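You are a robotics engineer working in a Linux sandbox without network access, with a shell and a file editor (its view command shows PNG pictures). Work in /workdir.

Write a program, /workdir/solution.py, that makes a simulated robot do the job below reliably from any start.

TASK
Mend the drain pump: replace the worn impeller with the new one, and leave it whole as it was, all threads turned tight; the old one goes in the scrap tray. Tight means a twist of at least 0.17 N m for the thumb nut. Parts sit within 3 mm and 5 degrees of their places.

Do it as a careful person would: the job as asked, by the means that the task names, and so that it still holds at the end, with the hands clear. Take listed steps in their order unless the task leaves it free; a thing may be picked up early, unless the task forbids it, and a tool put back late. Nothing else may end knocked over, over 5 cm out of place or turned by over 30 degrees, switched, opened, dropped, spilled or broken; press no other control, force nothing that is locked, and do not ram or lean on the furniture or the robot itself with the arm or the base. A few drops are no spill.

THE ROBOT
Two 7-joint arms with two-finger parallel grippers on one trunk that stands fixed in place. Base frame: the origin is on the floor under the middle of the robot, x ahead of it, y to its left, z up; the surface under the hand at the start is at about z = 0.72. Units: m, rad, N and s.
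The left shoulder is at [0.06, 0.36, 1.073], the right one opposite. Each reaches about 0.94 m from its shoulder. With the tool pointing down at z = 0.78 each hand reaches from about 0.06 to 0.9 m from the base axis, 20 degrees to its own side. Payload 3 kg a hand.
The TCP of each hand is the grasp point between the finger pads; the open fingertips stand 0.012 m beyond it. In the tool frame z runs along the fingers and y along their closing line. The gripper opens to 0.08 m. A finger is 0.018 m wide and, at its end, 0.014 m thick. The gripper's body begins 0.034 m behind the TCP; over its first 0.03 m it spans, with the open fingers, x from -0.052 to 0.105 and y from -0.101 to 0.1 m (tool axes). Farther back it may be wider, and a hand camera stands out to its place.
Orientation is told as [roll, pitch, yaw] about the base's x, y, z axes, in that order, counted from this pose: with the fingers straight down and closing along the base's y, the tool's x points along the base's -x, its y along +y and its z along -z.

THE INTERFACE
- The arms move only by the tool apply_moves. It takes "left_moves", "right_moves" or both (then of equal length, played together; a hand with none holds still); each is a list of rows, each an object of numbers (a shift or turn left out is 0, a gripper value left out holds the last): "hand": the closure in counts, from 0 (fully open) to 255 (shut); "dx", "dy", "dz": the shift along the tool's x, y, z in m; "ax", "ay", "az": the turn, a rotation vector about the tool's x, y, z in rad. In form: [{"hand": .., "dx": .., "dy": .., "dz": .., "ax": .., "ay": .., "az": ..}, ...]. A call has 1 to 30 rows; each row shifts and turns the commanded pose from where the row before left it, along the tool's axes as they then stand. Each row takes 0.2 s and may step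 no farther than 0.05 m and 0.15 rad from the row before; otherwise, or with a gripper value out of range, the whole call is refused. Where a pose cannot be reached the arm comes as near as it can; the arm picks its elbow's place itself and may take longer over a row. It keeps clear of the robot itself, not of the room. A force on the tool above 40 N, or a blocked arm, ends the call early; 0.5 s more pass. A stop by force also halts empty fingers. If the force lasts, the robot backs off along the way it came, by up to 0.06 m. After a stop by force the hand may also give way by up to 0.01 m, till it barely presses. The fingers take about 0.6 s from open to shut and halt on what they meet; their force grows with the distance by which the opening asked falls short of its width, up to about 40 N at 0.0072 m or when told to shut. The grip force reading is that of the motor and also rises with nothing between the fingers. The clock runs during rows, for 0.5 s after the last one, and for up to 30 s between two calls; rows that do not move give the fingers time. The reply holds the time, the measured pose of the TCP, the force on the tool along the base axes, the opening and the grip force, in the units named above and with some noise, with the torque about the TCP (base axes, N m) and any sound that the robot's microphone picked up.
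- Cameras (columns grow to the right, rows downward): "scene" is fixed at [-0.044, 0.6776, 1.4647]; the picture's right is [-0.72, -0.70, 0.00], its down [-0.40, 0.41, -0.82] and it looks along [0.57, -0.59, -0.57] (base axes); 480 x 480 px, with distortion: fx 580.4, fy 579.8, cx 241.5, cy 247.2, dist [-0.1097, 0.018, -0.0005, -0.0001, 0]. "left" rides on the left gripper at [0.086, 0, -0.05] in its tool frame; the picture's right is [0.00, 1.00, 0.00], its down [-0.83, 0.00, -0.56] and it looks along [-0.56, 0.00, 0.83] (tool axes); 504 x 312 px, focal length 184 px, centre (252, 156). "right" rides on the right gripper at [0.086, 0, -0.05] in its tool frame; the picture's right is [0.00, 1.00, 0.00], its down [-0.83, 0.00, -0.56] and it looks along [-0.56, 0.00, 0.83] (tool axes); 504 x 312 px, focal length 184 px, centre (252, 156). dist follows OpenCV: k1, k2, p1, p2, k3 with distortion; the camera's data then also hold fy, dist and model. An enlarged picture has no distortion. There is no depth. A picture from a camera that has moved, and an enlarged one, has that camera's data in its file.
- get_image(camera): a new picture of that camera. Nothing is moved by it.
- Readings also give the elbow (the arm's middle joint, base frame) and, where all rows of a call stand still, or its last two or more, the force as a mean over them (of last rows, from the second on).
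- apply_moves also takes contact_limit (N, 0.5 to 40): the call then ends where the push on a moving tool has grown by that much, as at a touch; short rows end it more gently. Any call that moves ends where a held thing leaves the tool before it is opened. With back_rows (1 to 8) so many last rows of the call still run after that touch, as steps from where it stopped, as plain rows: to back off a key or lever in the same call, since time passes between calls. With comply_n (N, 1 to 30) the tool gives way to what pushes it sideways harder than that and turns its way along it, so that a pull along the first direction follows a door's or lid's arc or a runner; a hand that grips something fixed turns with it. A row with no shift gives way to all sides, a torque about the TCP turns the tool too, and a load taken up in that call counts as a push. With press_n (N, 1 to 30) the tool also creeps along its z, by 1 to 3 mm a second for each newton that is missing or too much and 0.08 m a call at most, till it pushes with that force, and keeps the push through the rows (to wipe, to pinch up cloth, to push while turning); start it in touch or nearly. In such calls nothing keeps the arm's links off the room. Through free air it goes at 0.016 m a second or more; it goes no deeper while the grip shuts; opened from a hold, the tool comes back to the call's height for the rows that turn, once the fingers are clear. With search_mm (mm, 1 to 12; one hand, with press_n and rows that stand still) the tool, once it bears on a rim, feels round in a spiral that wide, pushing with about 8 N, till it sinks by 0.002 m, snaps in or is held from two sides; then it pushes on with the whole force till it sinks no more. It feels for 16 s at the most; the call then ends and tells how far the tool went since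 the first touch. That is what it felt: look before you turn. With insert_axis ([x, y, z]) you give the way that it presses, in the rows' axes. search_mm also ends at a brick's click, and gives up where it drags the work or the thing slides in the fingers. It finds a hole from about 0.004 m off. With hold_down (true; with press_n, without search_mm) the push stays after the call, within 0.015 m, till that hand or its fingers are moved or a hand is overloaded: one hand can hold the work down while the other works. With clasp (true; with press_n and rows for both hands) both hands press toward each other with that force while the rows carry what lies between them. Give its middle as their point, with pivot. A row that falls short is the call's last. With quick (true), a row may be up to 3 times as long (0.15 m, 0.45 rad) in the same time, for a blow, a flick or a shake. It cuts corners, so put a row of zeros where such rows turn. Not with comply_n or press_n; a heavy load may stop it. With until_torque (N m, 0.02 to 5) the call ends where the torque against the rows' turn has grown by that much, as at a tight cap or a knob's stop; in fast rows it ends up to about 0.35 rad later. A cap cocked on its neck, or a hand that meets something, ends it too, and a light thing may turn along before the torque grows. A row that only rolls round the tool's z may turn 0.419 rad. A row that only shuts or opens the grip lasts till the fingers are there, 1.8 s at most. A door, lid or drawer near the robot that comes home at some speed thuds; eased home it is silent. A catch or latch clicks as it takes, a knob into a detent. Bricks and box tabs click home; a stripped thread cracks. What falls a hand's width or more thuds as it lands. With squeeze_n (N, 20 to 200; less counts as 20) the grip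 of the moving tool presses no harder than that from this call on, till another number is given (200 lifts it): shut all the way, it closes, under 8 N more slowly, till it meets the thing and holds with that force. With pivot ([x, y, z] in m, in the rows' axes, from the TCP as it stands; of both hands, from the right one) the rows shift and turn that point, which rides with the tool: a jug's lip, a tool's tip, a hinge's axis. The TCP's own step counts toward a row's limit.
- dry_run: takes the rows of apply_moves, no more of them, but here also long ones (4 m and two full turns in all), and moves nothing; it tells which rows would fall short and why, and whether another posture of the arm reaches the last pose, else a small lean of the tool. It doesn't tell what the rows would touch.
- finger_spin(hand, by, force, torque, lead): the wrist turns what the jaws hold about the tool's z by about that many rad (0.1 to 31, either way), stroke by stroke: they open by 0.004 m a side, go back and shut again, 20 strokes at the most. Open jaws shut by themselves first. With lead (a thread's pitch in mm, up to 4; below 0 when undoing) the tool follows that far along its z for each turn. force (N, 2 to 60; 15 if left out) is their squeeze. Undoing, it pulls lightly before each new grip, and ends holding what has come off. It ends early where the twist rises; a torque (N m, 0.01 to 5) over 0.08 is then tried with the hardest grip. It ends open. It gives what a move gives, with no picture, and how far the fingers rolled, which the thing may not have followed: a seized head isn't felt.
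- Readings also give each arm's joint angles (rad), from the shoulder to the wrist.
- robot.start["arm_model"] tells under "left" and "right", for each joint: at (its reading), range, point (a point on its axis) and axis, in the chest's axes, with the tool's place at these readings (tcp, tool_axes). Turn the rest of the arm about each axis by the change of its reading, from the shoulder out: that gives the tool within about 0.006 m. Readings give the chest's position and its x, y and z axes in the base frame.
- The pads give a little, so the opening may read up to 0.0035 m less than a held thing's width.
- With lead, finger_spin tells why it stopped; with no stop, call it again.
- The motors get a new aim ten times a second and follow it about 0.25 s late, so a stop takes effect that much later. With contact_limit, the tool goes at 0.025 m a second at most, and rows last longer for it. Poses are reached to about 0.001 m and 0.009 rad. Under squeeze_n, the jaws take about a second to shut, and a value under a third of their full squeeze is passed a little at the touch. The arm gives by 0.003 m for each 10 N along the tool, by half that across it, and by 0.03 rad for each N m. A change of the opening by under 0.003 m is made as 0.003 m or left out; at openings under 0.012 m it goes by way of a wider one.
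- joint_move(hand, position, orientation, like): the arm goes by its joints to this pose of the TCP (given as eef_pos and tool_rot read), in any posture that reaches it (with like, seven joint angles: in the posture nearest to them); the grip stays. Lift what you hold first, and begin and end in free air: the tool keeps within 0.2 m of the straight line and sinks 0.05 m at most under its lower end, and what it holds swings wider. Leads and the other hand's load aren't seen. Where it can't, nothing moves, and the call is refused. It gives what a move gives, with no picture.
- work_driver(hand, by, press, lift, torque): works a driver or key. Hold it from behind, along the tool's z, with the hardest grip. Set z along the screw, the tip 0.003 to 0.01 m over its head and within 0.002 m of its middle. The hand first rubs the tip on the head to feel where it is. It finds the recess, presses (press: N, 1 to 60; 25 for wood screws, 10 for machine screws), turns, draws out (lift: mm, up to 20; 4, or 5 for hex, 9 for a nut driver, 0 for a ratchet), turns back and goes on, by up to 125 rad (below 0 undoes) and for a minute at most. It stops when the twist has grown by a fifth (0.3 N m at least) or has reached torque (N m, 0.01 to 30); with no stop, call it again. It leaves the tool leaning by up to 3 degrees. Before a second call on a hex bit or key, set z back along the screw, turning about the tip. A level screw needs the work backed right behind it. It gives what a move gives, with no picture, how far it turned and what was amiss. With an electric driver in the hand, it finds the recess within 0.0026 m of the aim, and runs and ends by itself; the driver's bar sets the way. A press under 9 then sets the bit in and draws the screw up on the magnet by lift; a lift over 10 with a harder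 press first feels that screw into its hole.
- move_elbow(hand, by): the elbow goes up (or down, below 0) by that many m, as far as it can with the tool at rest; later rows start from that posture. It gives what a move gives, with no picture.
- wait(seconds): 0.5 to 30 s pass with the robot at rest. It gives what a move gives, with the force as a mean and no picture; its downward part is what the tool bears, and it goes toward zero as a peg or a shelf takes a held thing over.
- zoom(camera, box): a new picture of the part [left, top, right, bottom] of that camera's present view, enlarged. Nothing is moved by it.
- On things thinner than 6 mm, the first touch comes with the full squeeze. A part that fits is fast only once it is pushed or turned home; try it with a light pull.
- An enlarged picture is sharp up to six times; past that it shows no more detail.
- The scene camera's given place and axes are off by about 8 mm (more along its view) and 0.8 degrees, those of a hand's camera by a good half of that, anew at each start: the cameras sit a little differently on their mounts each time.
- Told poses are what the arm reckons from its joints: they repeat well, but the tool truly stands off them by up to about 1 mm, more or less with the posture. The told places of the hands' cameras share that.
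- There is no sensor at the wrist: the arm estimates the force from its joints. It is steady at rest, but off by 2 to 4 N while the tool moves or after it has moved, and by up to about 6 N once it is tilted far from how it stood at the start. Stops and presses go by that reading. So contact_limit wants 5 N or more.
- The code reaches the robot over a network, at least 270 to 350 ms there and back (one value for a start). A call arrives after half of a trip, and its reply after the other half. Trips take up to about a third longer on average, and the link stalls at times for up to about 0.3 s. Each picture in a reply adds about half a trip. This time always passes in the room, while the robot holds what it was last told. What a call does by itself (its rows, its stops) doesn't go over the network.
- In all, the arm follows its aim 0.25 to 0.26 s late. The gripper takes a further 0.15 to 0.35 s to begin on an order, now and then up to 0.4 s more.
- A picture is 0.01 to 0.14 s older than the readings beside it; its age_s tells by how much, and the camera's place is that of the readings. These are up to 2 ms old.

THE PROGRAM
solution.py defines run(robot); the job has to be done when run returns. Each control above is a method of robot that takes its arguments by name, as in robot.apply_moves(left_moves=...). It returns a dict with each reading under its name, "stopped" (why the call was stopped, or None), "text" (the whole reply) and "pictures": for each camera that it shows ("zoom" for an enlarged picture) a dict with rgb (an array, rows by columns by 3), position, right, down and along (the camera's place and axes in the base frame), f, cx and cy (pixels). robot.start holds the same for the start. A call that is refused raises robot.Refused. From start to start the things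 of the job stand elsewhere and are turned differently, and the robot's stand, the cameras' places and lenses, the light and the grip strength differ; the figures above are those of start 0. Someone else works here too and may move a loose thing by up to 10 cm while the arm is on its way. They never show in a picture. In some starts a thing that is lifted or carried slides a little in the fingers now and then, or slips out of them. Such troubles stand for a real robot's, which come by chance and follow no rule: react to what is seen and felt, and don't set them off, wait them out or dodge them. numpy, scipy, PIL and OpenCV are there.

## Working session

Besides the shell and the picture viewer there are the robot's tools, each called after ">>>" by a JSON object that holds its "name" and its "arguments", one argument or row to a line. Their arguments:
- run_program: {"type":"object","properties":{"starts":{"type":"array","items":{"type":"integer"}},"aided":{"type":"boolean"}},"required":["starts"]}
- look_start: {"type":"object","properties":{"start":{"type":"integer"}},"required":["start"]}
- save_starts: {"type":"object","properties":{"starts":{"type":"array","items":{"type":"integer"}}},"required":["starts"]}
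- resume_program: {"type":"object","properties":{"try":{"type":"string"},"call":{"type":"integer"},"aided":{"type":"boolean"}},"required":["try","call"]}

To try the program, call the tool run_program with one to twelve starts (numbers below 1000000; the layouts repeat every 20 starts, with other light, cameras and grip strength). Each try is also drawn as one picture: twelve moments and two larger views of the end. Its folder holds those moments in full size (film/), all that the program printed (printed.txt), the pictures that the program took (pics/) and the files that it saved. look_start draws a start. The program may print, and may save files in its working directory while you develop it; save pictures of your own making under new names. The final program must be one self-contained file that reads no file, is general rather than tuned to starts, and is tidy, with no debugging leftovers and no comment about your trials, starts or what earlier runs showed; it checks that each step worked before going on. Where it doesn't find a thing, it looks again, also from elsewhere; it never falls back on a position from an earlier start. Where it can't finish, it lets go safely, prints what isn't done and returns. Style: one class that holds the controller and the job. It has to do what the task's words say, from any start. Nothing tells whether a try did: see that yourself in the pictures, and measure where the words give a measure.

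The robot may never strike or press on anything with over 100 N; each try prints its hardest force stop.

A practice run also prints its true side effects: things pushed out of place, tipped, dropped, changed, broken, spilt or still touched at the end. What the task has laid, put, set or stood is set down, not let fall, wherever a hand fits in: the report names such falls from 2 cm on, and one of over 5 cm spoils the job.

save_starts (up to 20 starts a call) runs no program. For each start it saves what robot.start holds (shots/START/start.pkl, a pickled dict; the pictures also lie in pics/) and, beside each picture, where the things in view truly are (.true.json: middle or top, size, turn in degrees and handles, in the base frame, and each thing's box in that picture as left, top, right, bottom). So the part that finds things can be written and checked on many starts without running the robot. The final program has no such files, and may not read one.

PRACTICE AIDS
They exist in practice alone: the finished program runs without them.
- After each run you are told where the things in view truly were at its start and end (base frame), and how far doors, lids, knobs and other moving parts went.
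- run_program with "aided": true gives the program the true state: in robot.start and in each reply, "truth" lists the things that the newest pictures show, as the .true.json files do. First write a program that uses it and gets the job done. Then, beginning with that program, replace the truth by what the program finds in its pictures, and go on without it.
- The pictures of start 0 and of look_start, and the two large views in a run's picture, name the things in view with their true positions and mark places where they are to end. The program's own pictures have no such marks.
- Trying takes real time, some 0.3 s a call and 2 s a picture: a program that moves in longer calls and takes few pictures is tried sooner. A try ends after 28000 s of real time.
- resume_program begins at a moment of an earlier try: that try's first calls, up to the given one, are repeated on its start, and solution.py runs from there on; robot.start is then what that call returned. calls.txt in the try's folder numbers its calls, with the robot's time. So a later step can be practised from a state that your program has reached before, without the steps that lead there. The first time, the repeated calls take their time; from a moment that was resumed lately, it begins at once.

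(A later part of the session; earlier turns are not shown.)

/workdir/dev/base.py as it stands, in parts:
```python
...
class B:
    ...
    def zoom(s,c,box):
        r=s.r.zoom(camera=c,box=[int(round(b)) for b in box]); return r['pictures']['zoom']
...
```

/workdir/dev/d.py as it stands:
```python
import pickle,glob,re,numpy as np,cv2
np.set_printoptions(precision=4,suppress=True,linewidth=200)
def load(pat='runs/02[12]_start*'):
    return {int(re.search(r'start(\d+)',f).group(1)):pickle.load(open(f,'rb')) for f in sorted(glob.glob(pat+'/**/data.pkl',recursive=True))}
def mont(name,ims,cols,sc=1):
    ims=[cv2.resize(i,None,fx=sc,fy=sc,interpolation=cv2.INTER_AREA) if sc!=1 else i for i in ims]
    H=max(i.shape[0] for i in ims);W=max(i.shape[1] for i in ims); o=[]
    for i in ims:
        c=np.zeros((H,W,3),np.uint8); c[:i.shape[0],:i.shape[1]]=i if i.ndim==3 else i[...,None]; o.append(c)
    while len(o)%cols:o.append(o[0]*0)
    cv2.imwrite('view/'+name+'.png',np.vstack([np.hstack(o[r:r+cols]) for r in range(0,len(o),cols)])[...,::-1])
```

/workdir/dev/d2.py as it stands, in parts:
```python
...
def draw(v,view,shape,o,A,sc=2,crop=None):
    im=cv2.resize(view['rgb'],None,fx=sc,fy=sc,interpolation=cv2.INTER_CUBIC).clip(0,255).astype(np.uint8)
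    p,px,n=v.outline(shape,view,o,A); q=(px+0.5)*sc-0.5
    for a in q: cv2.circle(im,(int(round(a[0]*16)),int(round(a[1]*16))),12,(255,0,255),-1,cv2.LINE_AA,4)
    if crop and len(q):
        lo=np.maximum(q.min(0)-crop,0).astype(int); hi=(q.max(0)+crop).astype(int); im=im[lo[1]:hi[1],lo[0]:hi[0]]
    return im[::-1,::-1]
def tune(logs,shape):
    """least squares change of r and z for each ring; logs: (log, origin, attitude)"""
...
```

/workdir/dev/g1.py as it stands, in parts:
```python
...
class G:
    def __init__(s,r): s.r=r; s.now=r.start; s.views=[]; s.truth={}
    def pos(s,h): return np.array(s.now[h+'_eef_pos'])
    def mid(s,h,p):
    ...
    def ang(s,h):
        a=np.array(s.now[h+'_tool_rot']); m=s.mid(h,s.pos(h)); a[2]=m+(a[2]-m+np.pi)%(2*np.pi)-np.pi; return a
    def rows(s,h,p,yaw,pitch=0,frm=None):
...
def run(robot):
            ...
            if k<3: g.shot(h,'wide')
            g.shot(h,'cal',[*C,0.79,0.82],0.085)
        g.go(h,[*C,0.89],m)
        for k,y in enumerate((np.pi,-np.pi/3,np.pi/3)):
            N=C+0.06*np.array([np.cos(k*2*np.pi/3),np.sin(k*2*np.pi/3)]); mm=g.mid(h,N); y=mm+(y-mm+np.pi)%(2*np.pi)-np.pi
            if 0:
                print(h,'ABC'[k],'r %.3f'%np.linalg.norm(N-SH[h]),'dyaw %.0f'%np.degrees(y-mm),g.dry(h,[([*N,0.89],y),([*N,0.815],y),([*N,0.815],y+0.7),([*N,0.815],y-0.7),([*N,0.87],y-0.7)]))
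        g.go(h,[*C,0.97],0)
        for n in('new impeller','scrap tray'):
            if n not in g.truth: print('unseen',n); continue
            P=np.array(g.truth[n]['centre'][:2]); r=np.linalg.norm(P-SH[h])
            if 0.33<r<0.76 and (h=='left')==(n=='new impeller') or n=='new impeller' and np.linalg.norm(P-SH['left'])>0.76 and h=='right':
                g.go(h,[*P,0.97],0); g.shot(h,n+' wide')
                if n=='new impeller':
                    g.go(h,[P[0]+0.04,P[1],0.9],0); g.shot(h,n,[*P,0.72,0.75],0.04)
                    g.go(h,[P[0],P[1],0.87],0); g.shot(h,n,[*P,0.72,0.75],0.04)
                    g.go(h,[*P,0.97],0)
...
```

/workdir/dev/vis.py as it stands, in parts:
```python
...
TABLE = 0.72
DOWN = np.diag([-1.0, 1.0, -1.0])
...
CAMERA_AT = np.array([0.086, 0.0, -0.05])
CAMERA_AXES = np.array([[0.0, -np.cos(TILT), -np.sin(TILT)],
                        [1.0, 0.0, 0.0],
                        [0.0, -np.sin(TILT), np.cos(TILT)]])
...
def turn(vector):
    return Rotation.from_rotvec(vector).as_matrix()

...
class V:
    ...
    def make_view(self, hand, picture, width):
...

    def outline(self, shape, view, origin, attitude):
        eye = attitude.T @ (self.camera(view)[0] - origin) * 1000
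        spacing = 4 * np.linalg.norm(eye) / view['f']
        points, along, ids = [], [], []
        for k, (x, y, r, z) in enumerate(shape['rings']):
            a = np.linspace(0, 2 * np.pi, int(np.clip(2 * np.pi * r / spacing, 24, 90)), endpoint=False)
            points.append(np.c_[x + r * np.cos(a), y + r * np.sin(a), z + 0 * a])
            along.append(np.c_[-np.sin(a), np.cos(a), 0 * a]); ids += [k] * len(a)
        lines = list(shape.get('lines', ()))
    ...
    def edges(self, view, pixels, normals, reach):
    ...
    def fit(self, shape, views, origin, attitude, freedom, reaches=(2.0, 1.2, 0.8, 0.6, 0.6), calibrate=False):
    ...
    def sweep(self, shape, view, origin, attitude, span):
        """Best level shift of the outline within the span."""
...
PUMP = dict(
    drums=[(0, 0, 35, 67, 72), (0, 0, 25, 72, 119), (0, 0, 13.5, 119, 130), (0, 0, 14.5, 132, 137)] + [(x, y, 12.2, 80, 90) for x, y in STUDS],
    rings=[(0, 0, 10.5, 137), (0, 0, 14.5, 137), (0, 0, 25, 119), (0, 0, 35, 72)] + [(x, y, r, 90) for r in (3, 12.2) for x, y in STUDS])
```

```bash
cd /workdir/dev; python3 - <<'EOF'
s=open('vis.py').read()
s=s.replace("""    drums=[(0, 0, 35, 67, 72), (0, 0, 25, 72, 119), (0, 0, 13.5, 119, 130), (0, 0, 14.5, 132, 137)]""","""    drums=[(0, 0, 38, 67, 72), (0, 0, 25, 72, 119), (0, 0, 12.7, 119, 137), (0, 0, 14.3, 130, 133)]""")
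s=s.replace("rings=[(0, 0, 10.5, 137), (0, 0, 14.5, 137), (0, 0, 25, 119), (0, 0, 35, 72)]","rings=[(0, 0, 9.7, 137), (0, 0, 13, 137), (0, 0, 25, 119), (0, 0, 38, 72)]")
open('vis.py','w').write(s)
EOF
cat >> d2.py <<'EOF'
def mk(v,p,mode=0):
    w=v.make_view(p['hand'],p,p['width'])
    if mode==0: w['tool']=Rotation.from_euler('xyz',p['rpy']).as_matrix()@DOWN; w['axes']=w['tool']@CAMERA_AXES
    w['tcp']=p['tcp']; w['eye']=w['tcp']+w['tool']@CAMERA_AT
    return w
def calib(v,d,h,mode=0,tilt=1e-4):
    vs=[mk(v,p,mode) for p in d['views'] if p['tag']=='cal' and p['hand']==h]
    o=np.r_[d['C']+[0.004,-0.003],TABLE]; A=np.eye(3)
    found=[v.sweep(PUMP,w,o,A,0.025)[0] for w in vs]
    J=np.vstack([np.c_[np.eye(2),-w['tool'][:2,:2]] for w in vs]); x=np.linalg.lstsq(J,np.concatenate([f[:2] for f in found]),rcond=None)[0]
    o=np.r_[x[:2],TABLE]; v.mount[h][:3]=CAMERA_AXES.T@[*x[2:],0]
    return v.fit(PUMP,vs,o,A,[.01,.01,.0002,tilt,tilt,.02],(4,4,3,3,2,2,1.5,1.2,1,.8,.6,.6,.6),True)+(vs,)
EOF
cat > t.py <<'EOF'
from d2 import *
D=load('runs/023_start*'); logs=[]
for s,d in sorted(D.items()):
  for h in('left','right'):
    print(s,h,end=' ')
    for mode in(0,1):
        v=V(); o,A,q,vs=calib(v,d,h,mode,0.003)
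        if mode==0: logs.append((v.log,o,A))
        print(np.round((o-np.r_[d['C'],TABLE])[:2]*1000,2),np.round(Rotation.from_matrix(A).as_rotvec()*1000,1),'q %.2f'%q,end=' | ')
    print()
tune(logs,PUMP)
EOF
python3 t.py
```

```text
2 left [ 0.21 -0.21] [-0.2 -0.  -0.1] q 0.69 | [-0.05 -0.34] [-0.8  0.2  0.4] q 0.69 | 
2 right [ 0.06 -0.16] [-0.2  0.4  5.9] q 0.70 | [-0.08 -0.21] [-0.2  0.6  5.6] q 0.70 | 
4 left [0.66 0.42] [-0.2 -0.4  4.2] q 0.71 | [0.62 0.1 ] [-1.2 -0.3  5. ] q 0.71 | 
4 right [-0.12  0.05] [ 0.2 -0.2  0.8] q 0.72 | [-0.13 -0.3 ] [-0.9 -0.1  1.4] q 0.73 | 
8 left [ 0.08 -0.23] [-0.  -0.7 -4.7] q 0.75 | [ 0.22 -0.43] [-0.5 -1.1 -4.9] q 0.74 | 
8 right [ 0.97 -0.6 ] [-0.4 -1.1 -3.8] q 0.73 | [ 1.07 -0.79] [-1.1 -1.  -4.8] q 0.72 | 
14 left [-0.35 -0.03] [-0.1  0.7 -4.6] q 0.73 | [-0.22 -0.09] [-0.2  0.4 -3.1] q 0.73 | 
14 right [ 0.07 -0.2 ] [-0.6 -0.6 -6.5] q 0.73 | [ 0.24 -0.13] [-0.5 -0.6 -5.5] q 0.72 | 
   (9.7, 137) dr 0.02 dz 0.16  w 0.62 rms 0.12 n 960
   (13, 137) dr 0.38 dz 0.21  w 0.09 rms 0.16 n 1018
   (25, 119) dr -0.02 dz -0.04  w 0.43 rms 0.16 n 1818
   (38, 72) dr 0.01 dz -0.23  w 0.34 rms 0.21 n 2087
   (3, 90) dr 0.03 dz 0.11  w 0.63 rms 0.15 n 2826
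   (12.2, 90) dr -0.04 dz -0.16  w 0.43 rms 0.22 n 2801
   ('side', 25, 72, 119) dr 0.01 dz -0.00  w 0.55 rms 0.13 n 640
   ('side', 12.2, 80, 90) dr 0.04 dz 0.00  w 0.46 rms 0.22 n 442
   ('side', 12.7, 119, 137) dr 0.46 dz 0.00  w 0.02 rms 0.32 n 112
```

```bash
cd /workdir/dev; cat > shapes.py <<'EOF'
import numpy as np
STUDS = [(60 * np.cos(a), 60 * np.sin(a)) for a in np.radians([0, 120, 240])]
def spokes(count, near, far, half, z):
    return [[(r * np.cos(a) - s * np.sin(a), r * np.sin(a) + s * np.cos(a), z) for r in (near, far)]
            for a in np.arange(count) * 2 * np.pi / count for s in (-half, half)]
SH=dict(
 strainer=dict(drums=[(0,0,20,0,35),(0,0,7.6,35,45)],rings=[(0,0,20,35),(0,0,20,0),(0,0,7.3,44.7),(0,0,7.6,35)]),
 plate=dict(drums=[(0,0,35,7,9),(0,0,16,9,22)],rings=[(0,0,35,9),(0,0,16,22),(0,0,12,22),(0,0,16,9)]),
 cap=dict(drums=[(0,0,8.3,0,14)],rings=[(0,0,7.7,14.3),(0,0,8.3,0)]),
 impeller=dict(drums=[(0,0,22.5,0,2),(0,0,7.5,2,30)],rings=[(0,0,22.5,2),(0,0,7.5,30),(0,0,3.1,30)],lines=spokes(6,9,22,1,12),mod=1),
 cover=dict(drums=[(0,0,38,0,5),(0,0,25,5,52),(0,0,13.5,52,70),(0,0,15.2,63,66)],rings=[(0,0,9.7,70),(0,0,13.8,70),(0,0,25,52),(0,0,38,5)]+[(x,y,r,5) for r in (3.5,) for x,y in STUDS],lines=spokes(3,39,57,8,5),mod=1),
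 nut=dict(drums=[(0,0,12.2,8,18)],rings=[(0,0,3,18),(0,0,12.2,18),(0,0,12.2,8)]),
)
EOF
cat > t.py <<'EOF'
from d2 import *
from shapes import SH
import json
def old(v,run,n,width=0.08):
    f=glob.glob(f'runs/{run}_start13/pics/{n}_zoom.png')[0]; j=json.load(open(f[:-3]+'json')); j['rgb']=cv2.imread(f)[...,::-1].copy()
    return v.make_view('left',j,width)
v=V(); ims=[]
for name,run,n,o,yaw in (('strainer','011',200,(.37,.21,.72),0),('plate','011',218,(.5,.11,.72),0),('cap','011',245,(.33,.14,.72),0),('cover','010',168,(.39,.03,.787),0),('impeller','004','014',(.469,.196,.72),1.31),('impeller','011',250,(.39,.03,.764),np.pi/2)):
    w=old(v,run,n); A=turn([0,0,yaw]); o,sc=v.sweep(SH[name],w,np.array(o),A,0.02)
    o,A,q=v.fit(SH[name],[w],o,A,[.005,.005,.003,1e-4,1e-4,.03],(3,3,2,2,1.5,1,1,1))
    print(name,o,'sc %.2f q %.2f'%(sc,q)); tune([(v.log,o,A)],SH[name]); im=draw(v,w,SH[name],o,A,3,25); ims.append(cv2.resize(im,None,fx=520/max(im.shape),fy=520/max(im.shape),interpolation=cv2.INTER_AREA))
mont('a',ims,3)
EOF
python3 t.py
```

```text
strainer [0.3713 0.2084 0.7151] sc 0.62 q 0.68
   (20, 35) dr 0.24 dz -0.38  w 0.54 rms 0.09 n 90
   (20, 0) dr -0.05 dz 0.21  w 0.68 rms 0.16 n 43
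   (7.3, 44.7) dr 0.13 dz 0.94  w 0.02 rms 0.07 n 3
   (7.6, 35) dr 0.05 dz 0.03  w 0.18 rms 0.16 n 23
   ('side', 20, 0, 35) dr 0.08 dz 0.00  w 0.37 rms 0.35 n 34
   ('side', 7.6, 35, 45) dr 0.06 dz -0.00  w 0.42 rms 0.11 n 8
plate [0.4989 0.1095 0.7195] sc 0.76 q 0.86
   (35, 9) dr 0.03 dz -0.06  w 0.81 rms 0.14 n 82
   (16, 22) dr 0.03 dz -0.25  w 0.39 rms 0.16 n 90
   (12, 22) dr -0.12 dz 0.17  w 0.76 rms 0.11 n 75
   (16, 9) dr -0.00 dz 0.50  w 0.35 rms 0.07 n 45
   ('side', 16, 9, 22) dr 0.03 dz 0.00  w 0.91 rms 0.08 n 12
cap [0.328  0.1393 0.7223] sc 0.87 q 0.81
   (7.7, 14.3) dr 0.14 dz -0.11  w 0.54 rms 0.14 n 51
   (8.3, 0) dr -0.05 dz -0.11  w 0.83 rms 0.07 n 30
   ('side', 8.3, 0, 14) dr -0.17 dz -0.00  w 0.58 rms 0.14 n 14
cover [0.3889 0.0294 0.7871] sc 0.55 q 0.66
   (9.7, 70) dr 0.02 dz 0.15  w 0.69 rms 0.14 n 37
   (13.8, 70) dr -0.20 dz 0.16  w 0.43 rms 0.13 n 53
   (25, 52) dr 0.06 dz -0.20  w 0.43 rms 0.12 n 69
   (38, 5) dr 0.19 dz -0.63  w 0.33 rms 0.21 n 61
   (3.5, 5) dr -0.01 dz 0.09  w 0.38 rms 0.28 n 48
   ('side', 13.5, 52, 70) dr 0.06 dz 0.00  w 0.13 rms 0.33 n 4
   ('side', 25, 5, 52) dr 0.10 dz -0.00  w 0.33 rms 0.14 n 32
   ('line', 0) dr -0.10 dz 0.07  w 0.50 rms 0.16 n 24
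impeller [0.4689 0.2001 0.7196] sc 0.73 q 0.60
   (22.5, 2) dr 0.11 dz 0.45  w 0.49 rms 0.17 n 78
   (7.5, 30) dr 0.21 dz -0.49  w 0.44 rms 0.10 n 55
   (3.1, 30) dr 0.03 dz -0.46  w 0.53 rms 0.04 n 24
   ('side', 7.5, 2, 30) dr 0.12 dz 0.00  w 0.35 rms 0.27 n 36
   ('line', 0) dr 0.74 dz 0.49  w 0.39 rms 0.19 n 87
impeller [0.3882 0.029  0.7661] sc 0.47 q 0.56
   (22.5, 2) dr 0.04 dz 0.22  w 0.58 rms 0.17 n 78
   (7.5, 30) dr 0.09 dz -0.49  w 0.28 rms 0.17 n 48
   (3.1, 30) dr 0.00 dz -0.30  w 0.09 rms 0.24 n 24
   ('side', 7.5, 2, 30) dr 0.23 dz 0.00  w 0.19 rms 0.29 n 32
   ('line', 0) dr 1.31 dz -0.00  w 0.53 rms 0.12 n 76
```

View /workdir/view/a.png

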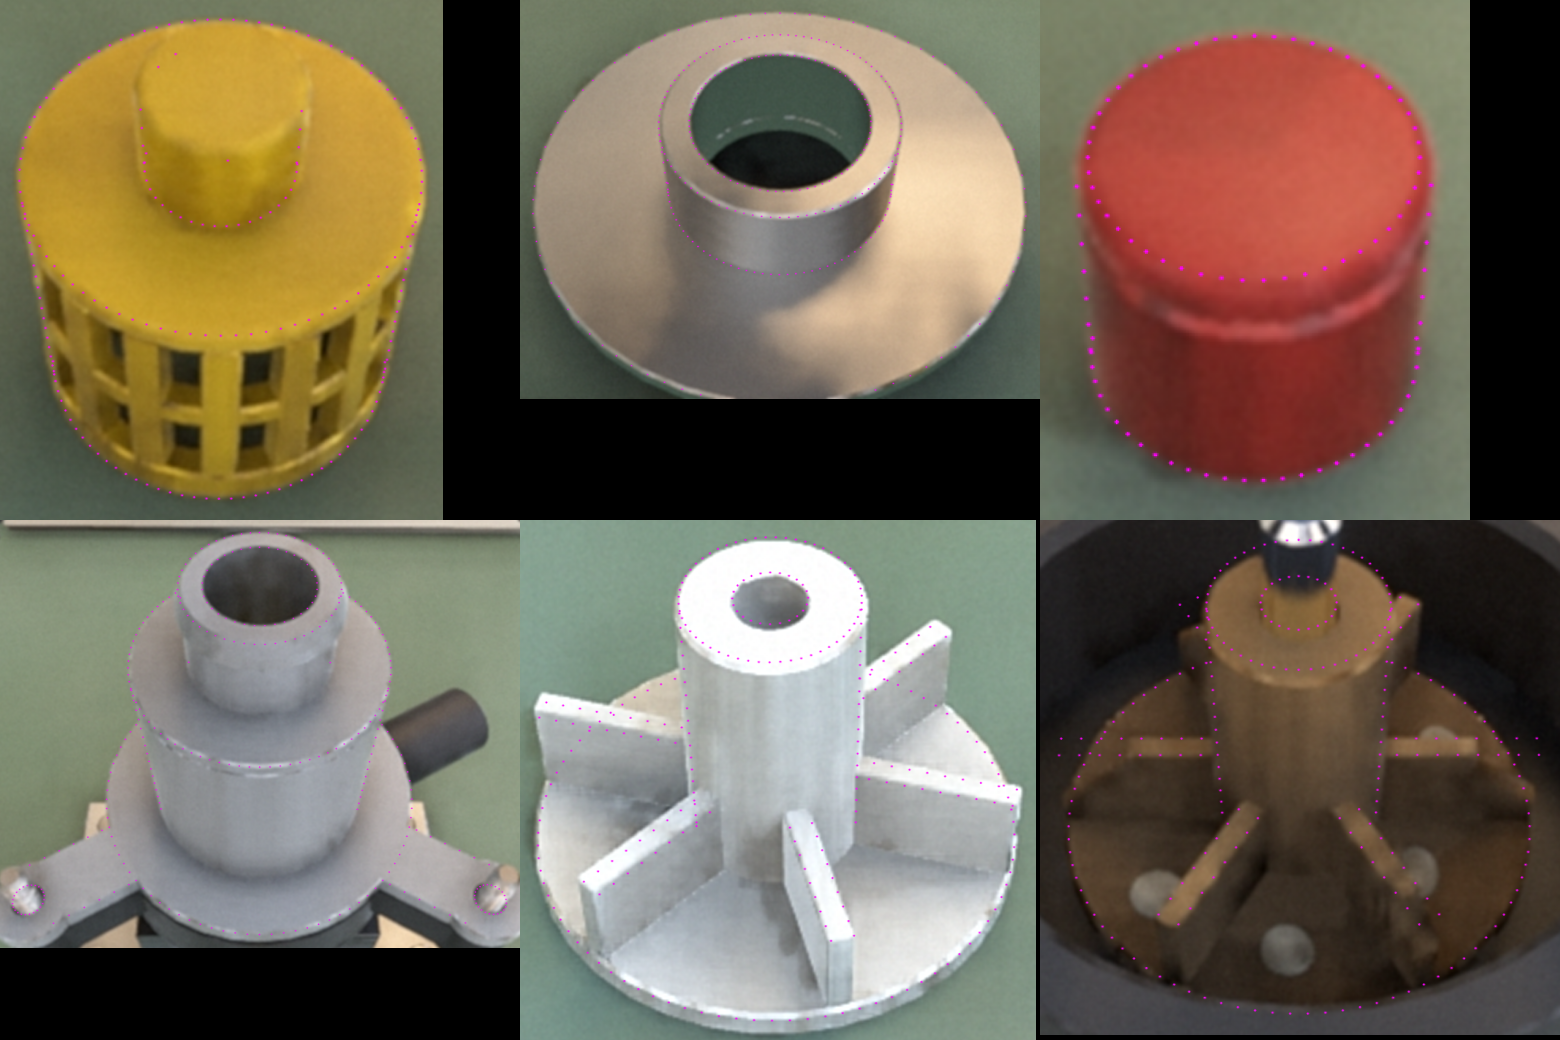

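```bash
cd /workdir/dev; cat > t.py <<'EOF'
from d2 import *
D=load(); ims=[]
for k,(s,d) in enumerate(sorted(D.items())):
    rgb=d['views'][k%2]['rgb'].astype(np.float32)
    L=np.log(cv2.GaussianBlur(rgb,(0,0),0.8)+12); r,g,b=np.moveaxis(L,2,0)
    G=np.minimum(g-(r+b)/2,g-r); lev=np.percentile(G,75)
    green=np.clip((G/lev-0.3)/0.3,0,1)
    yellow=np.clip((np.minimum(r,g)-b-0.2)/0.25,0,1)*(r>g-0.06)
    red=np.clip((r-g-0.35)/0.3,0,1)
    print(s,'%.3f'%lev,end='; ')
    ims.append((np.dstack([np.maximum(yellow,red),np.maximum(green*0.5,yellow),0*red])*255).astype(np.uint8)[::-1,::-1])
mont('a',ims,4,0.8)
EOF
python3 t.py
```

```text
0 0.140; 1 0.111; 2 0.132; 3 0.112; 5 0.136; 6 0.136; 7 0.143; 9 0.121; 10 0.120; 11 0.133; 12 0.139; 15 0.126; 16 0.133; 17 0.144; 18 0.129; 19 0.140; 
```

View /workdir/view/a.png

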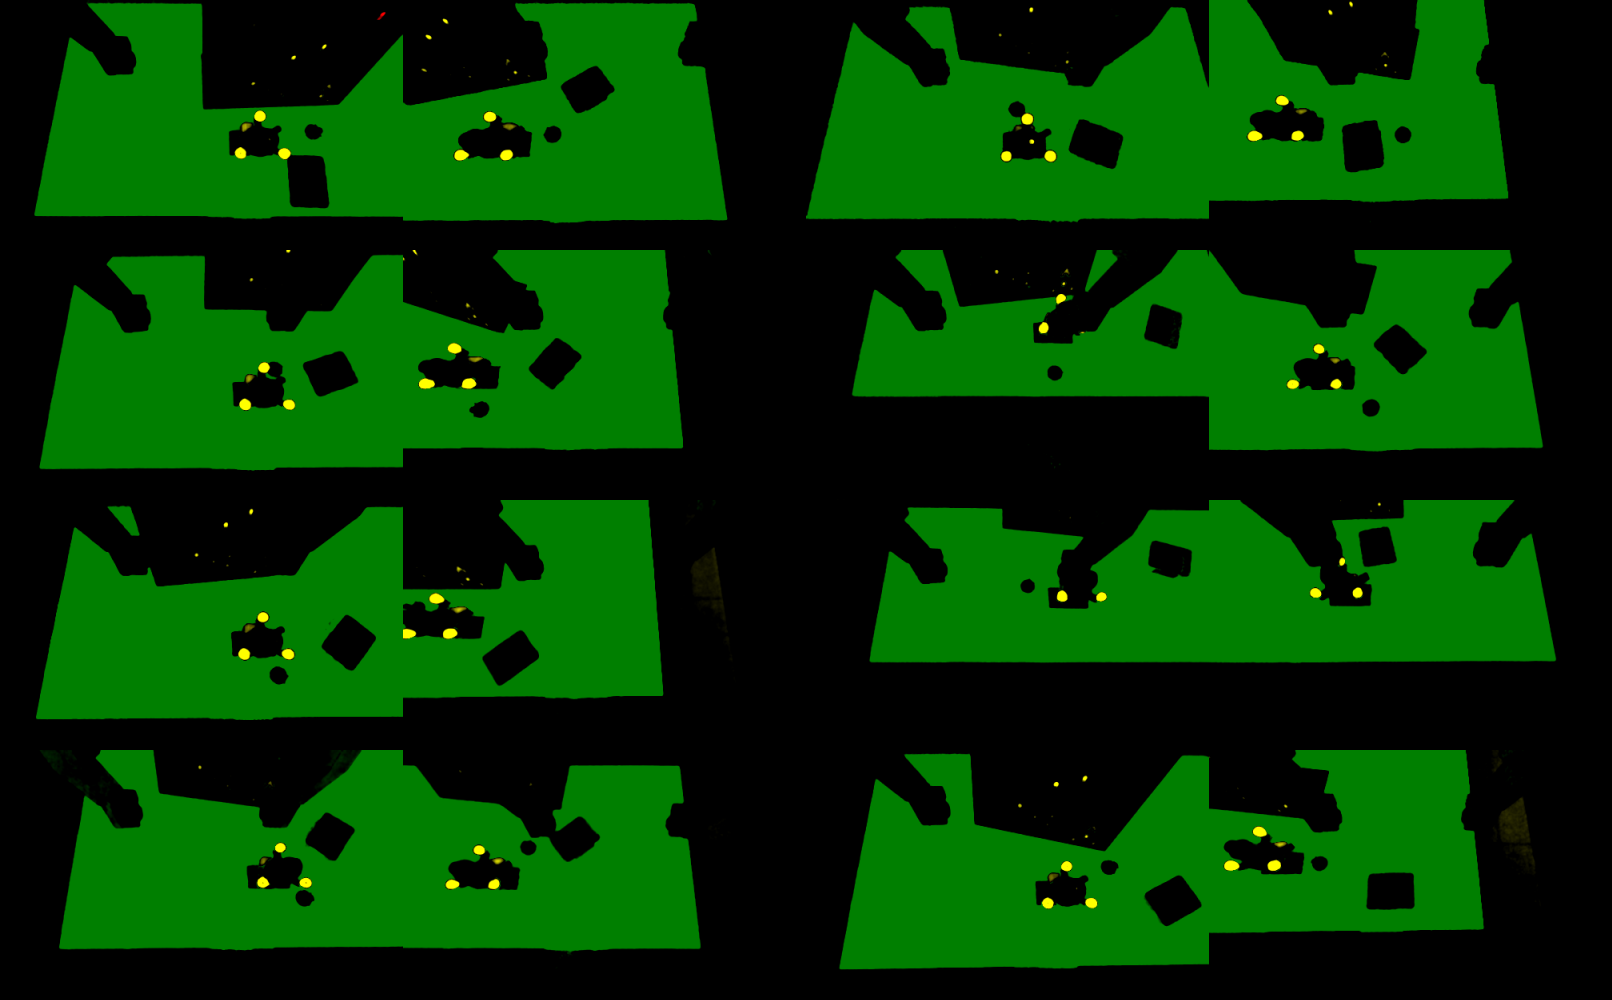

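```bash
cd /workdir/dev; cat > sol.py <<'EOF'
"""Replace the drain pump's worn impeller and put the pump together again.

Lengths are in metres and angles in radians; only the parts' shapes are in millimetres.
"""
import cv2
import numpy as np
from scipy.spatial.transform import Rotation

TABLE = 0.72
CARRY = 0.90
SHOULDER = {'left': np.array([0.06, 0.36]), 'right': np.array([0.06, -0.36])}
SIDE = {'left': 1, 'right': -1}
REACH = (0.30, 0.775)
WRIST_RANGE = 2.75
UP = np.array([0.0, 0.0, 1.0])
STILL = [{}, {}]
STROKE = 0.415

CAMERA_TILT = np.radians(34.2)
CAMERA_AT = np.array([0.086, 0.0, -0.05])
CAMERA_AXES = np.array([[0.0, -np.cos(CAMERA_TILT), -np.sin(CAMERA_TILT)],
                        [1.0, 0.0, 0.0],
                        [0.0, -np.sin(CAMERA_TILT), np.cos(CAMERA_TILT)]])

# The gripper's body as discs: height of their underside over the TCP, radius, centres in the tool's x and y.
BODY = [(0.034, 0.031, [(0.0, y) for y in np.linspace(-0.07, 0.07, 7)] + [(0.04, 0.0), (0.078, 0.0)]),
        (0.043, 0.023, [(-0.03, -0.012), (-0.03, 0.012)])]

CELL = 0.004
GRID = np.stack(np.meshgrid(np.arange(0.1, 1.0, CELL), np.arange(-0.65, 0.85, CELL), indexing='ij'), axis=-1)

STUD_ANGLES = np.radians([0, 120, 240])
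STUDS = [(60 * np.cos(a), 60 * np.sin(a)) for a in STUD_ANGLES]


def spokes(count, near, far, half_width, z):
    """Both top edges of evenly spread radial ribs."""
    return [[(r * np.cos(a) - s * np.sin(a), r * np.sin(a) + s * np.cos(a), z) for r in (near, far)]
            for a in np.arange(count) * 2 * np.pi / count for s in (-half_width, half_width)]


# Shapes: solid drums (x, y, radius, bottom, top), round edges (x, y, radius, z) and straight edges.
PUMP = dict(radius=0.074, height=0.137,
            drums=[(0, 0, 38, 67, 72), (0, 0, 25, 72, 119), (0, 0, 13.7, 119, 137), (0, 0, 15.2, 130, 133)]
            + [(x, y, 12.2, 80, 90) for x, y in STUDS],
            rings=[(0, 0, 9.7, 137), (0, 0, 13.7, 137), (0, 0, 25, 119), (0, 0, 38, 71.7)]
            + [(x, y, r, 90) for r in (3, 12.2) for x, y in STUDS])

# seat: the foot's height over the table when fitted; entry: how far above that it engages; push: N to get it home;
# grip: the TCP's height over the foot; waist: the height of the widest outline; period: its rotational symmetry.
NUT = dict(colour='yellow', radius=0.0122, waist=0.018, height=0.018, seat=0.072, entry=0.013, push=6,
           grip=0.0185, width=0.0239, opening=0.038, squeeze=30,
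           drums=[(0, 0, 12.2, 8, 18)], rings=[(0, 0, 3, 18), (0, 0, 12.2, 18), (0, 0, 12.2, 8)])
COVER = dict(colour='plain', radius=0.072, core=0.038, waist=0.005, height=0.07, seat=0.067, entry=0.018, push=8,
             grip=0.0415, width=0.0495, opening=0.072, squeeze=40, period=2 * np.pi / 3,
             drums=[(0, 0, 38, 0, 5), (0, 0, 25, 5, 52), (0, 0, 13.7, 52, 70), (0, 0, 15.2, 63, 66)],
             rings=[(0, 0, 9.7, 70), (0, 0, 13.7, 70), (0, 0, 25, 52), (0, 0, 38, 4.7)]
             + [(x, y, 3.5, 5) for x, y in STUDS], lines=spokes(3, 39, 53, 8, 5))
STRAINER = dict(colour='yellow', radius=0.02, waist=0.034, height=0.045, seat=0.067, entry=0.014, push=8,
                grip=0.0465, width=0.0148, opening=0.034, squeeze=20,
                drums=[(0, 0, 20, 0, 34.5), (0, 0, 7.7, 34.5, 45)],
                rings=[(0, 0, 20, 34.5), (0, 0, 20, 0), (0, 0, 7.7, 34.5)])
PLATE = dict(colour='plain', radius=0.035, waist=0.009, height=0.022, seat=0.058, entry=0.008, push=26,
             grip=0.024, width=0.0315, opening=0.048, squeeze=200, tamp=(0.022, 0.022),
             drums=[(0, 0, 35, 7, 9), (0, 0, 16, 9, 22)],
             rings=[(0, 0, 35, 9), (0, 0, 16, 22), (0, 0, 12, 22), (0, 0, 16, 9)])
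CAP = dict(colour='red', radius=0.0083, waist=0.012, height=0.015, seat=0.074, entry=0.009, push=28,
           grip=0.0155, width=0.0163, opening=0.032, squeeze=200, tamp=(0.0, 0.015),
           drums=[(0, 0, 8.3, 0, 14)], rings=[(0, 0, 7.8, 14.3), (0, 0, 8.3, 0)])
IMPELLER = dict(colour='plain', radius=0.023, waist=0.002, height=0.03, seat=0.044, entry=0.039, push=28,
                grip=0.034, width=0.0148, opening=0.032, squeeze=200, tamp=(0.022, 0.012), period=np.pi / 3,
                drums=[(0, 0, 22.6, 0, 2.4), (0, 0, 7.8, 2.4, 29.6)],
                rings=[(0, 0, 22.6, 2.4), (0, 0, 7.8, 29.6), (0, 0, 3.1, 29.6)], lines=spokes(6, 9, 22, 1, 12.5))
WORN = dict(IMPELLER, grip=0.031, rings=IMPELLER['rings'][:2], lines=spokes(6, 9, 15, 1, 12))
TRAY = dict(colour='plain', radius=0.08, core=0.01, straight=(0.055, 0.04), waist=0.03, height=0.03, floor=0.004,
            drums=[(0, 0, 78, 0, 30)])


def turn(vector):
    return Rotation.from_rotvec(vector).as_matrix()


def tool_axes(angles):
    return Rotation.from_euler('xyz', angles).as_matrix() @ np.diag([-1.0, 1.0, -1.0])


def heading(attitude):
    return np.arctan2(attitude[1, 0], attitude[0, 0])


def lean(attitude):
    return np.arccos(min(attitude[2, 2], 1.0))


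def nearest(angle, to, period=2 * np.pi):
    return to + (angle - to + period / 2) % period - period / 2


def apart(a, b):
    return np.linalg.norm(np.asarray(a)[..., :2] - np.asarray(b)[..., :2], axis=-1)


def closure(opening):
    return float(np.clip(255 * (1 - opening / 0.08), 0, 255))


def sample(image, pixels):
    """The image's values at these (column, row) places."""
    flat = pixels.reshape(1, -1, 2).astype(np.float32)
    pieces = [cv2.remap(image, flat[:, i:i + 30000], None, cv2.INTER_LINEAR, borderMode=cv2.BORDER_REPLICATE)
              for i in range(0, flat.shape[1], 30000)]
    return np.concatenate(pieces, axis=1).reshape(pixels.shape[:-1] + image.shape[2:])


def read_map(values, places):
    return sample(values, ((places[..., :2] - GRID[0, 0]) / CELL)[..., ::-1])


def distance_to(mask):
    return cv2.distanceTransform((~mask).astype(np.uint8), cv2.DIST_L2, 5) * CELL


def behind(drums, points, eye):
    """Which points the upright drums hide from the eye."""
    ray = eye - points
    hidden = np.zeros(points.shape[:-1], bool)
    for x, y, radius, bottom, top in drums:
        offset = points[..., :2] - (x, y)
        first = np.maximum((bottom + 0.3 - points[..., 2]) / ray[..., 2], 0)
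        last = (top - 0.3 - points[..., 2]) / ray[..., 2]
        closest = np.clip(-(offset * ray[..., :2]).sum(-1) / ((ray[..., :2] ** 2).sum(-1) + 1e-9), first, last)
        hidden |= (first < last) & (np.linalg.norm(offset + closest[..., None] * ray[..., :2], axis=-1) < radius - 0.3)
    return hidden


class PumpRepair:
    """A LookupError means that a part is not where it should be, and the step is begun again;
    a RuntimeError means that the job cannot go on."""

    def __init__(self, robot):
        self.robot = robot
        self.now = robot.start
        self.hand = None
        self.held = None
        self.mount = {hand: np.zeros(6) for hand in SHOULDER}
        self.lens = {}
        self.greenness = {}
        self.pump = {}
        self.free = None
        self.ground = np.zeros(GRID.shape[:2], np.float32)
        self.nuts = [dict(NUT, name=f'thumb nut {i + 1}', stud=i) for i in range(3)]
        self.stack = [dict(COVER, name='cover'), dict(STRAINER, name='strainer'),
                      dict(PLATE, name='wear plate'), dict(CAP, name='shaft cap')]
        self.worn = dict(WORN, name='worn impeller')
        self.new = dict(IMPELLER, name='new impeller')
        self.tray = dict(TRAY, name='scrap tray')
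        self.things = self.nuts + self.stack + [self.worn, self.new, self.tray]
        for thing in self.things:
            thing.update(where=None, at=None, yaw=0.0, last_yaw=0.0)

    # Moving the arms

    def tcp(self):
        return np.array(self.now[self.hand + '_eef_pos'])

    def width(self):
        return self.now[self.hand + '_width']

    def easy_yaw(self, place, hand=None):
        """The yaw at which the wrist stands in the middle of its range."""
        hand = hand or self.hand
        x, y = np.moveaxis(np.asarray(place)[..., :2] - SHOULDER[hand], -1, 0)
        return np.arctan2(y, x) - SIDE[hand] * np.pi / 4

    def angles(self):
        roll, pitch, yaw = self.now[self.hand + '_tool_rot']
        return np.array([roll, pitch, nearest(yaw, self.easy_yaw(self.tcp()))])

    def spare_reach(self, hand, place):
        distance = apart(place, SHOULDER[hand])
        return np.minimum(3 * (distance - REACH[0]), REACH[1] - distance)

    def send(self, rows, **options):
        self.now = self.robot.apply_moves(**{self.hand + '_moves': rows}, **options)
        if self.held and self.width() < self.held['width'] - 0.004:
            part, self.held = self.held, None
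            part.update(where='lost', at=np.r_[self.tcp()[:2], TABLE])
            raise LookupError(f"the {part['name']} slipped out of the fingers")
        return self.now['stopped']

    def path(self, start, goal, count):
        """Places along a straight line that is bent outward where it would pass too near the shoulder."""
        shoulder = SHOULDER[self.hand]
        places = np.linspace(start, goal, count + 1)[1:]
        least = min(0.34, apart(start, shoulder), apart(goal, shoulder))
        places[:, :2] = shoulder + (places[:, :2] - shoulder) * np.maximum(1, least / apart(places, shoulder))[:, None]
        return places

    def rows(self, goal, angles):
        place, first = self.tcp(), self.angles()
        count = int(max(np.linalg.norm(goal - place) / 0.036, np.linalg.norm(angles - first) / 0.14)) + 1
        axes, rows = tool_axes(first), []
        for target, attitude in zip(self.path(place, goal, count), np.linspace(first, angles, count + 1)[1:]):
            shift = np.round(axes.T @ (target - place), 4)
            twist = np.round(Rotation.from_matrix(axes.T @ tool_axes(attitude)).as_rotvec(), 3)
            rows.append(dict(zip(('dx', 'dy', 'dz', 'ax', 'ay', 'az'), map(float, [*shift, *twist]))))
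            place, axes = place + axes @ shift, axes @ turn(twist)
        return rows

    def move(self, goal, yaw, pitch=0.0, exact=False, opening=None):
        """Go to a pose through free air, correcting until the readings agree with it."""
        goal, angles = np.array(goal, float), np.array([0.0, pitch, yaw])
        for _ in range(5):
            rows = self.rows(goal, angles)
            if opening is not None:
                rows[0]['hand'], opening = closure(opening), None
            if self.send((rows + STILL)[:30]):
                raise LookupError(f'the {self.hand} hand was stopped on its way')
            level, height = apart(self.tcp(), goal), abs(self.tcp()[2] - goal[2])
            askew = np.abs(self.angles() - angles).max()
            if (level < 0.0003 and height < 0.001 and askew < 0.004) if exact else max(level, height, askew / 6) < 0.002:
                return
        if max(level, height, askew / 10) > 0.004:
            raise RuntimeError(f'the {self.hand} hand cannot reach {goal.round(3)}')

    def rise(self, z):
        if self.tcp()[2] < z - 0.003:
            self.move([*self.tcp()[:2], z], self.angles()[2])

    def travel(self, place, yaw, z=CARRY, opening=None):
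        """Go up, then over to the place high enough to clear everything on the way."""
        start, heights = self.tcp(), self.heights()
        places = self.path(start, np.r_[place[:2], start[2]], 16)
        yaws = np.linspace(self.angles()[2], yaw, 17)[1:]
        level = CARRY
        while level < 1.02 and self.clearance(heights, places, yaws, level, 0.08).min() < 0.008:
            level += 0.03
        self.rise(level)
        self.move([*place[:2], max(level, z)], yaw, opening=opening)
        if level > z + 0.003:
            self.move([*place[:2], z], yaw)

    def feel_down(self, z, force, step=0.001):
        """Go straight down until the push has grown by this force; tells whether it did."""
        distance = self.tcp()[2] - z
        count = int(np.clip(np.ceil(distance / step), 1, 28))
        depths = np.round(np.linspace(0, distance, count + 1), 4)
        stopped = self.send([{'dz': float(d)} for d in np.diff(depths)] + STILL, contact_limit=force)
        if stopped:
            self.send(STILL)
        return bool(stopped)

    def pull_up(self, distance):
        count = int(min(np.ceil(distance / 0.002), 28))
        return not self.send([{'dz': -distance / count}] * count + STILL)

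    def open(self, opening):
        self.held = None
        self.send([{'hand': closure(opening)}] + STILL)

    def rest(self):
        y = self.pump['left'][0][1] + 0.38 if self.hand == 'left' else -0.5
        self.rise(1.0)
        self.move([0.40, y, 1.06], 0.0)

    def use(self, hand):
        if self.hand != hand:
            self.rest()
            self.hand = hand

    # Pictures

    def view(self, picture):
        rgb = picture['rgb'].astype(np.float32)
        return dict(hand=self.hand, tcp=self.tcp(), tool=tool_axes(self.angles()), width=self.width(), rgb=rgb,
                    smooth=cv2.GaussianBlur(np.sqrt(rgb + 10), (0, 0), 0.8), size=np.array(rgb.shape[1::-1]),
                    f=picture['f'], centre=np.array([picture['cx'], picture['cy']]) - 0.5)

    def wide_view(self):
        view = self.view(self.robot.get_image(camera=self.hand)['pictures'][self.hand])
        self.lens[self.hand] = {key: view[key] for key in ('f', 'centre', 'size')}
        return view

    def close_up(self, shape, origin, margin):
        lens = self.lens[self.hand]
        rim = [(shape['radius'] + margin) * np.array([np.cos(a), np.sin(a), 0]) + z * UP
               for a in np.arange(12) * np.pi / 6 for z in (shape.get('bottom', 0), shape['height'] * shape.get('top', 1))]
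        pixels, _ = self.project(dict(lens, hand=self.hand, tcp=self.tcp(), tool=tool_axes(self.angles()), width=0.08),
                                 origin + np.array(rim))
        low, high = np.clip([pixels.min(0), pixels.max(0)], 0, lens['size'])
        half = np.maximum(high - low, lens['size'] / 6) / 2
        middle = np.clip((low + high) / 2, half, lens['size'] - half)
        box = [int(round(v)) for v in (*(middle - half), *(middle + half))]
        return self.view(self.robot.zoom(camera=self.hand, box=box)['pictures']['zoom'])

    def camera(self, view):
        error, axes = self.mount[view['hand']], view['tool'] @ CAMERA_AXES
        return view['tcp'] + view['tool'] @ CAMERA_AT + axes @ error[:3], axes @ turn(error[3:])

    def project(self, view, points):
        """The points' pixels, and whether they are in the picture and not behind the gripper."""
        eye, axes = self.camera(view)
        local = (points - eye) @ axes
        pixels = view['centre'] + view['f'] * local[..., :2] / np.maximum(local[..., 2:], 1e-3)
        seen = (local[..., 2] > 0.02) & (pixels > 2).all(-1) & (pixels < view['size'] - 3).all(-1)
        start, ray = (eye - view['tcp']) @ view['tool'], (points - eye) @ view['tool']
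        for face in (0.01, -0.01):
            share = (face - start[0]) / np.minimum(ray[..., 0], -1e-6)
            gap = np.abs(start[1] + share * ray[..., 1]) - view['width'] / 2
            z = start[2] + share * ray[..., 2]
            finger = (z < 0.0135) & (gap > -0.0008) & (gap < 0.02 - 1.3 * np.minimum(z, 0))
            seen &= ~((share < 1) & (finger | (z < -0.03)))
        return pixels, seen

    def colours(self, view, points):
        """How green, yellow, red or plain the points look, each from 0 to 1; all are 0 where they are not seen."""
        r, g, b = np.moveaxis(np.log(cv2.GaussianBlur(view['rgb'], (0, 0), 0.8) + 12), 2, 0)
        greenness = np.minimum(g - (r + b) / 2, g - r)
        level = self.greenness.setdefault(view['hand'], max(np.percentile(greenness, 80), 0.08))
        tints = np.clip(np.dstack([(greenness / level - 0.3) / 0.3,
                                   (np.minimum(r, g) - b - 0.15) / 0.2 * (r > g - 0.06) * (r < g + 0.5),
                                   (r - g - 0.4) / 0.25]), 0, 1).astype(np.float32)
        pixels, seen = self.project(view, points)
        green, yellow, red = np.moveaxis(sample(tints, pixels) * seen[..., None], -1, 0)
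        return dict(green=green, yellow=yellow, red=red, plain=np.clip(seen - green - yellow - red, 0, 1))

    def from_above(self, view, height):
        return self.colours(view, np.dstack([GRID, np.full(GRID.shape[:2], TABLE + height)]))

    # Fitting shapes to pictures

    def outline(self, shape, view, origin, attitude):
        """Points on the shape's edges that the view can see, with their pixels and the edges' normals there."""
        eye = attitude.T @ (self.camera(view)[0] - origin) * 1000
        spacing = 4 * np.linalg.norm(eye) / view['f']
        points, along = [], []
        for x, y, radius, z in shape['rings']:
            a = np.linspace(0, 2 * np.pi, int(np.clip(2 * np.pi * radius / spacing, 24, 90)), endpoint=False)
            points.append(np.c_[x + radius * np.cos(a), y + radius * np.sin(a), z + 0 * a])
            along.append(np.c_[-np.sin(a), np.cos(a), 0 * a])
        lines = list(shape.get('lines', ()))
        for x, y, radius, bottom, top in shape['drums']:
            away = np.hypot(eye[0] - x, eye[1] - y)
            if away > 2 * radius and top - bottom > 5:
                for a in np.arctan2(eye[1] - y, eye[0] - x) + np.array([-1, 1]) * np.arccos(radius / away):
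                    lines.append([(x + radius * np.cos(a), y + radius * np.sin(a), z) for z in (bottom + 1, top - 1)])
        for start, end in np.array(lines):
            length = np.linalg.norm(end - start)
            points.append(np.linspace(start, end, int(np.clip(0.6 * length / spacing, 2, 20))))
            along.append(np.tile((end - start) / length, (len(points[-1]), 1)))
        points, along = np.vstack(points), np.vstack(along)
        hidden = behind(shape['drums'], points, eye)
        points = origin + points @ attitude.T / 1000
        pixels, seen = self.project(view, points)
        step = self.project(view, points + 1e-4 * along @ attitude.T)[0] - pixels
        normals = step[:, ::-1] * [1, -1] / (np.linalg.norm(step, axis=1, keepdims=True) + 1e-9)
        return points[seen & ~hidden], pixels[seen & ~hidden], normals[seen & ~hidden]

    @staticmethod
    def find_edges(view, pixels, normals, window):
        """How far along each normal the picture's edge lies, and how strong it is."""
        offsets = np.arange(-np.ceil(window) - 1, np.ceil(window) + 1.1, 0.5)
        track = pixels[:, None] + offsets[:, None] * normals[:, None]
        sideways = normals[:, None, ::-1] * [1, -1]
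        profile = np.mean([sample(view['smooth'], track + s * sideways) for s in (-1.2, 0, 1.2)], axis=0)
        slope = np.linalg.norm(profile[:, 2:] - profile[:, :-2], axis=2)
        before, peak, after, offsets = slope[:, :-2], slope[:, 1:-1], slope[:, 2:], offsets[2:-2]
        merit = np.where((peak >= before) & (peak >= after), peak, 0) * np.exp(-(offsets / window) ** 2)
        best = np.arange(len(pixels)), merit.argmax(1)
        between = 0.25 * (after[best] - before[best]) / np.maximum(2 * peak[best] - before[best] - after[best], 1e-6)
        return offsets[best[1]] + np.clip(between, -0.25, 0.25), np.where(merit[best] > 0, peak[best], 0)

    def fit(self, shape, views, origin, attitude, doubt, windows=(2, 1.4, 1, 0.7, 0.6, 0.6), calibrate=False):
        """Move the shape onto the pictures' edges; gives its pose and the share of its outline that was found.

        doubt tells how far off the given pose may be: level, upward, in lean and in yaw.
        With calibrate, the camera's seat on the hand is fitted as well.
        """
        hand = views[0]['hand']
        mount_doubt = np.repeat([0.006, 0.012], 3) if calibrate else np.full(6, 1e-9)
        prior = 1 / np.r_[np.repeat(doubt, [2, 1, 2, 1]), mount_doubt] ** 2
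        total, found = np.r_[np.zeros(6), self.mount[hand] * calibrate], [0.0]
        for window in windows:
            matrix, pull, found = np.diag(prior), -prior * total, []
            for view in views:
                points, pixels, normals = self.outline(shape, view, origin, attitude)
                if len(points) < 12:
                    found.append(0.0)
                    continue
                eye, axes = self.camera(view)
                local = (points - eye) @ axes
                scale = view['f'] / local[:, 2]
                span = max(window * scale.mean() / 1000, 1.5)
                miss, strength = self.find_edges(view, pixels, normals, span)
                found.append(np.mean(np.clip(strength / 0.3, 0, 1) ** 2 * (np.abs(miss) < np.maximum(0.0004 * scale, 0.8))))
                across = np.c_[normals, -(normals * local[:, :2]).sum(1) / local[:, 2]] @ axes.T
                jacobian = np.c_[across, np.cross(points - origin, across),
                                 -across @ axes, -np.cross(points - eye, across) @ axes]
                weight = np.clip(strength / 0.6, 0, 1) ** 2 / (1 + (miss / (0.45 * span)) ** 2) ** 2
                weight *= 20 / len(points) / 0.0002 ** 2
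                matrix += jacobian.T @ (jacobian * weight[:, None])
                pull += jacobian.T @ (weight * miss / scale)
            step = np.linalg.solve(matrix, pull)
            total += step
            origin, attitude = origin + step[:3], turn(step[3:6]) @ attitude
            self.mount[hand] = self.mount[hand] + step[6:]
        return origin, attitude, float(min(found))

    def edge_score(self, view, points, normals):
        """How well the picture's edges run along the points, for each set of points in the leading axes."""
        if 'tensor' not in view:
            eye = self.camera(view)[0]
            millimetre = view['f'] / np.linalg.norm(points.reshape(-1, 3).mean(0) - eye) / 1000
            blur = max(0.3 * millimetre, 0.5)
            gy, gx = np.gradient(cv2.GaussianBlur(view['smooth'], (0, 0), blur), axis=(0, 1))
            tensor = cv2.GaussianBlur(np.dstack([(gx * gx).sum(2), (gx * gy).sum(2), (gy * gy).sum(2)]), (0, 0), blur)
            view['tensor'] = tensor / (tensor[..., :1] + tensor[..., 2:] + (0.5 / max(millimetre, 1.5)) ** 2)
        pixels, seen = self.project(view, points)
        xx, xy, yy = np.moveaxis(sample(view['tensor'].astype(np.float32), pixels), -1, 0)
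        nx, ny = normals.T
        return (seen * ((nx * nx - ny * ny) * (xx - yy) + 4 * nx * ny * xy)).mean(-1)

    def sweep(self, shape, view, origin, attitude, shifts):
        """The origin, shifted by whichever of the shifts suits the picture best."""
        points, _, normals = self.outline(shape, view, origin, attitude)
        if len(points) < 12:
            return origin
        some = slice(None, None, len(points) // 200 + 1)
        return origin + shifts[self.edge_score(view, points[some] + shifts[:, None], normals[some]).argmax()]

    @staticmethod
    def level_shifts(span):
        steps = np.arange(-span, span + 1e-6, 0.001)
        return np.array([(x, y, 0.0) for x in steps for y in steps])

    def sweep_yaw(self, shape, view, origin, yaw):
        yaws, scores = yaw + np.linspace(-0.5, 0.5, 60, endpoint=False) * shape['period'], []
        for candidate in yaws:
            points, _, normals = self.outline(shape, view, origin, turn(candidate * UP))
            scores.append(self.edge_score(view, points, normals) if len(points) else -1)
        return yaws[np.argmax(scores)]

    # The table and what stands on it

    def find_pump(self, view):
        """Where three yellow nuts stand in the pump's triangle: the match, the axis and the yaw."""
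        yellow = cv2.GaussianBlur(self.from_above(view, NUT['seat'] + 0.016)['yellow'], (0, 0), 0.006 / CELL)
        best = (0.0, None, None)
        for yaw in np.radians(np.arange(-60, 60, 5)):
            match = np.min([read_map(yellow, GRID + 0.06 * np.array([np.cos(a), np.sin(a)]))
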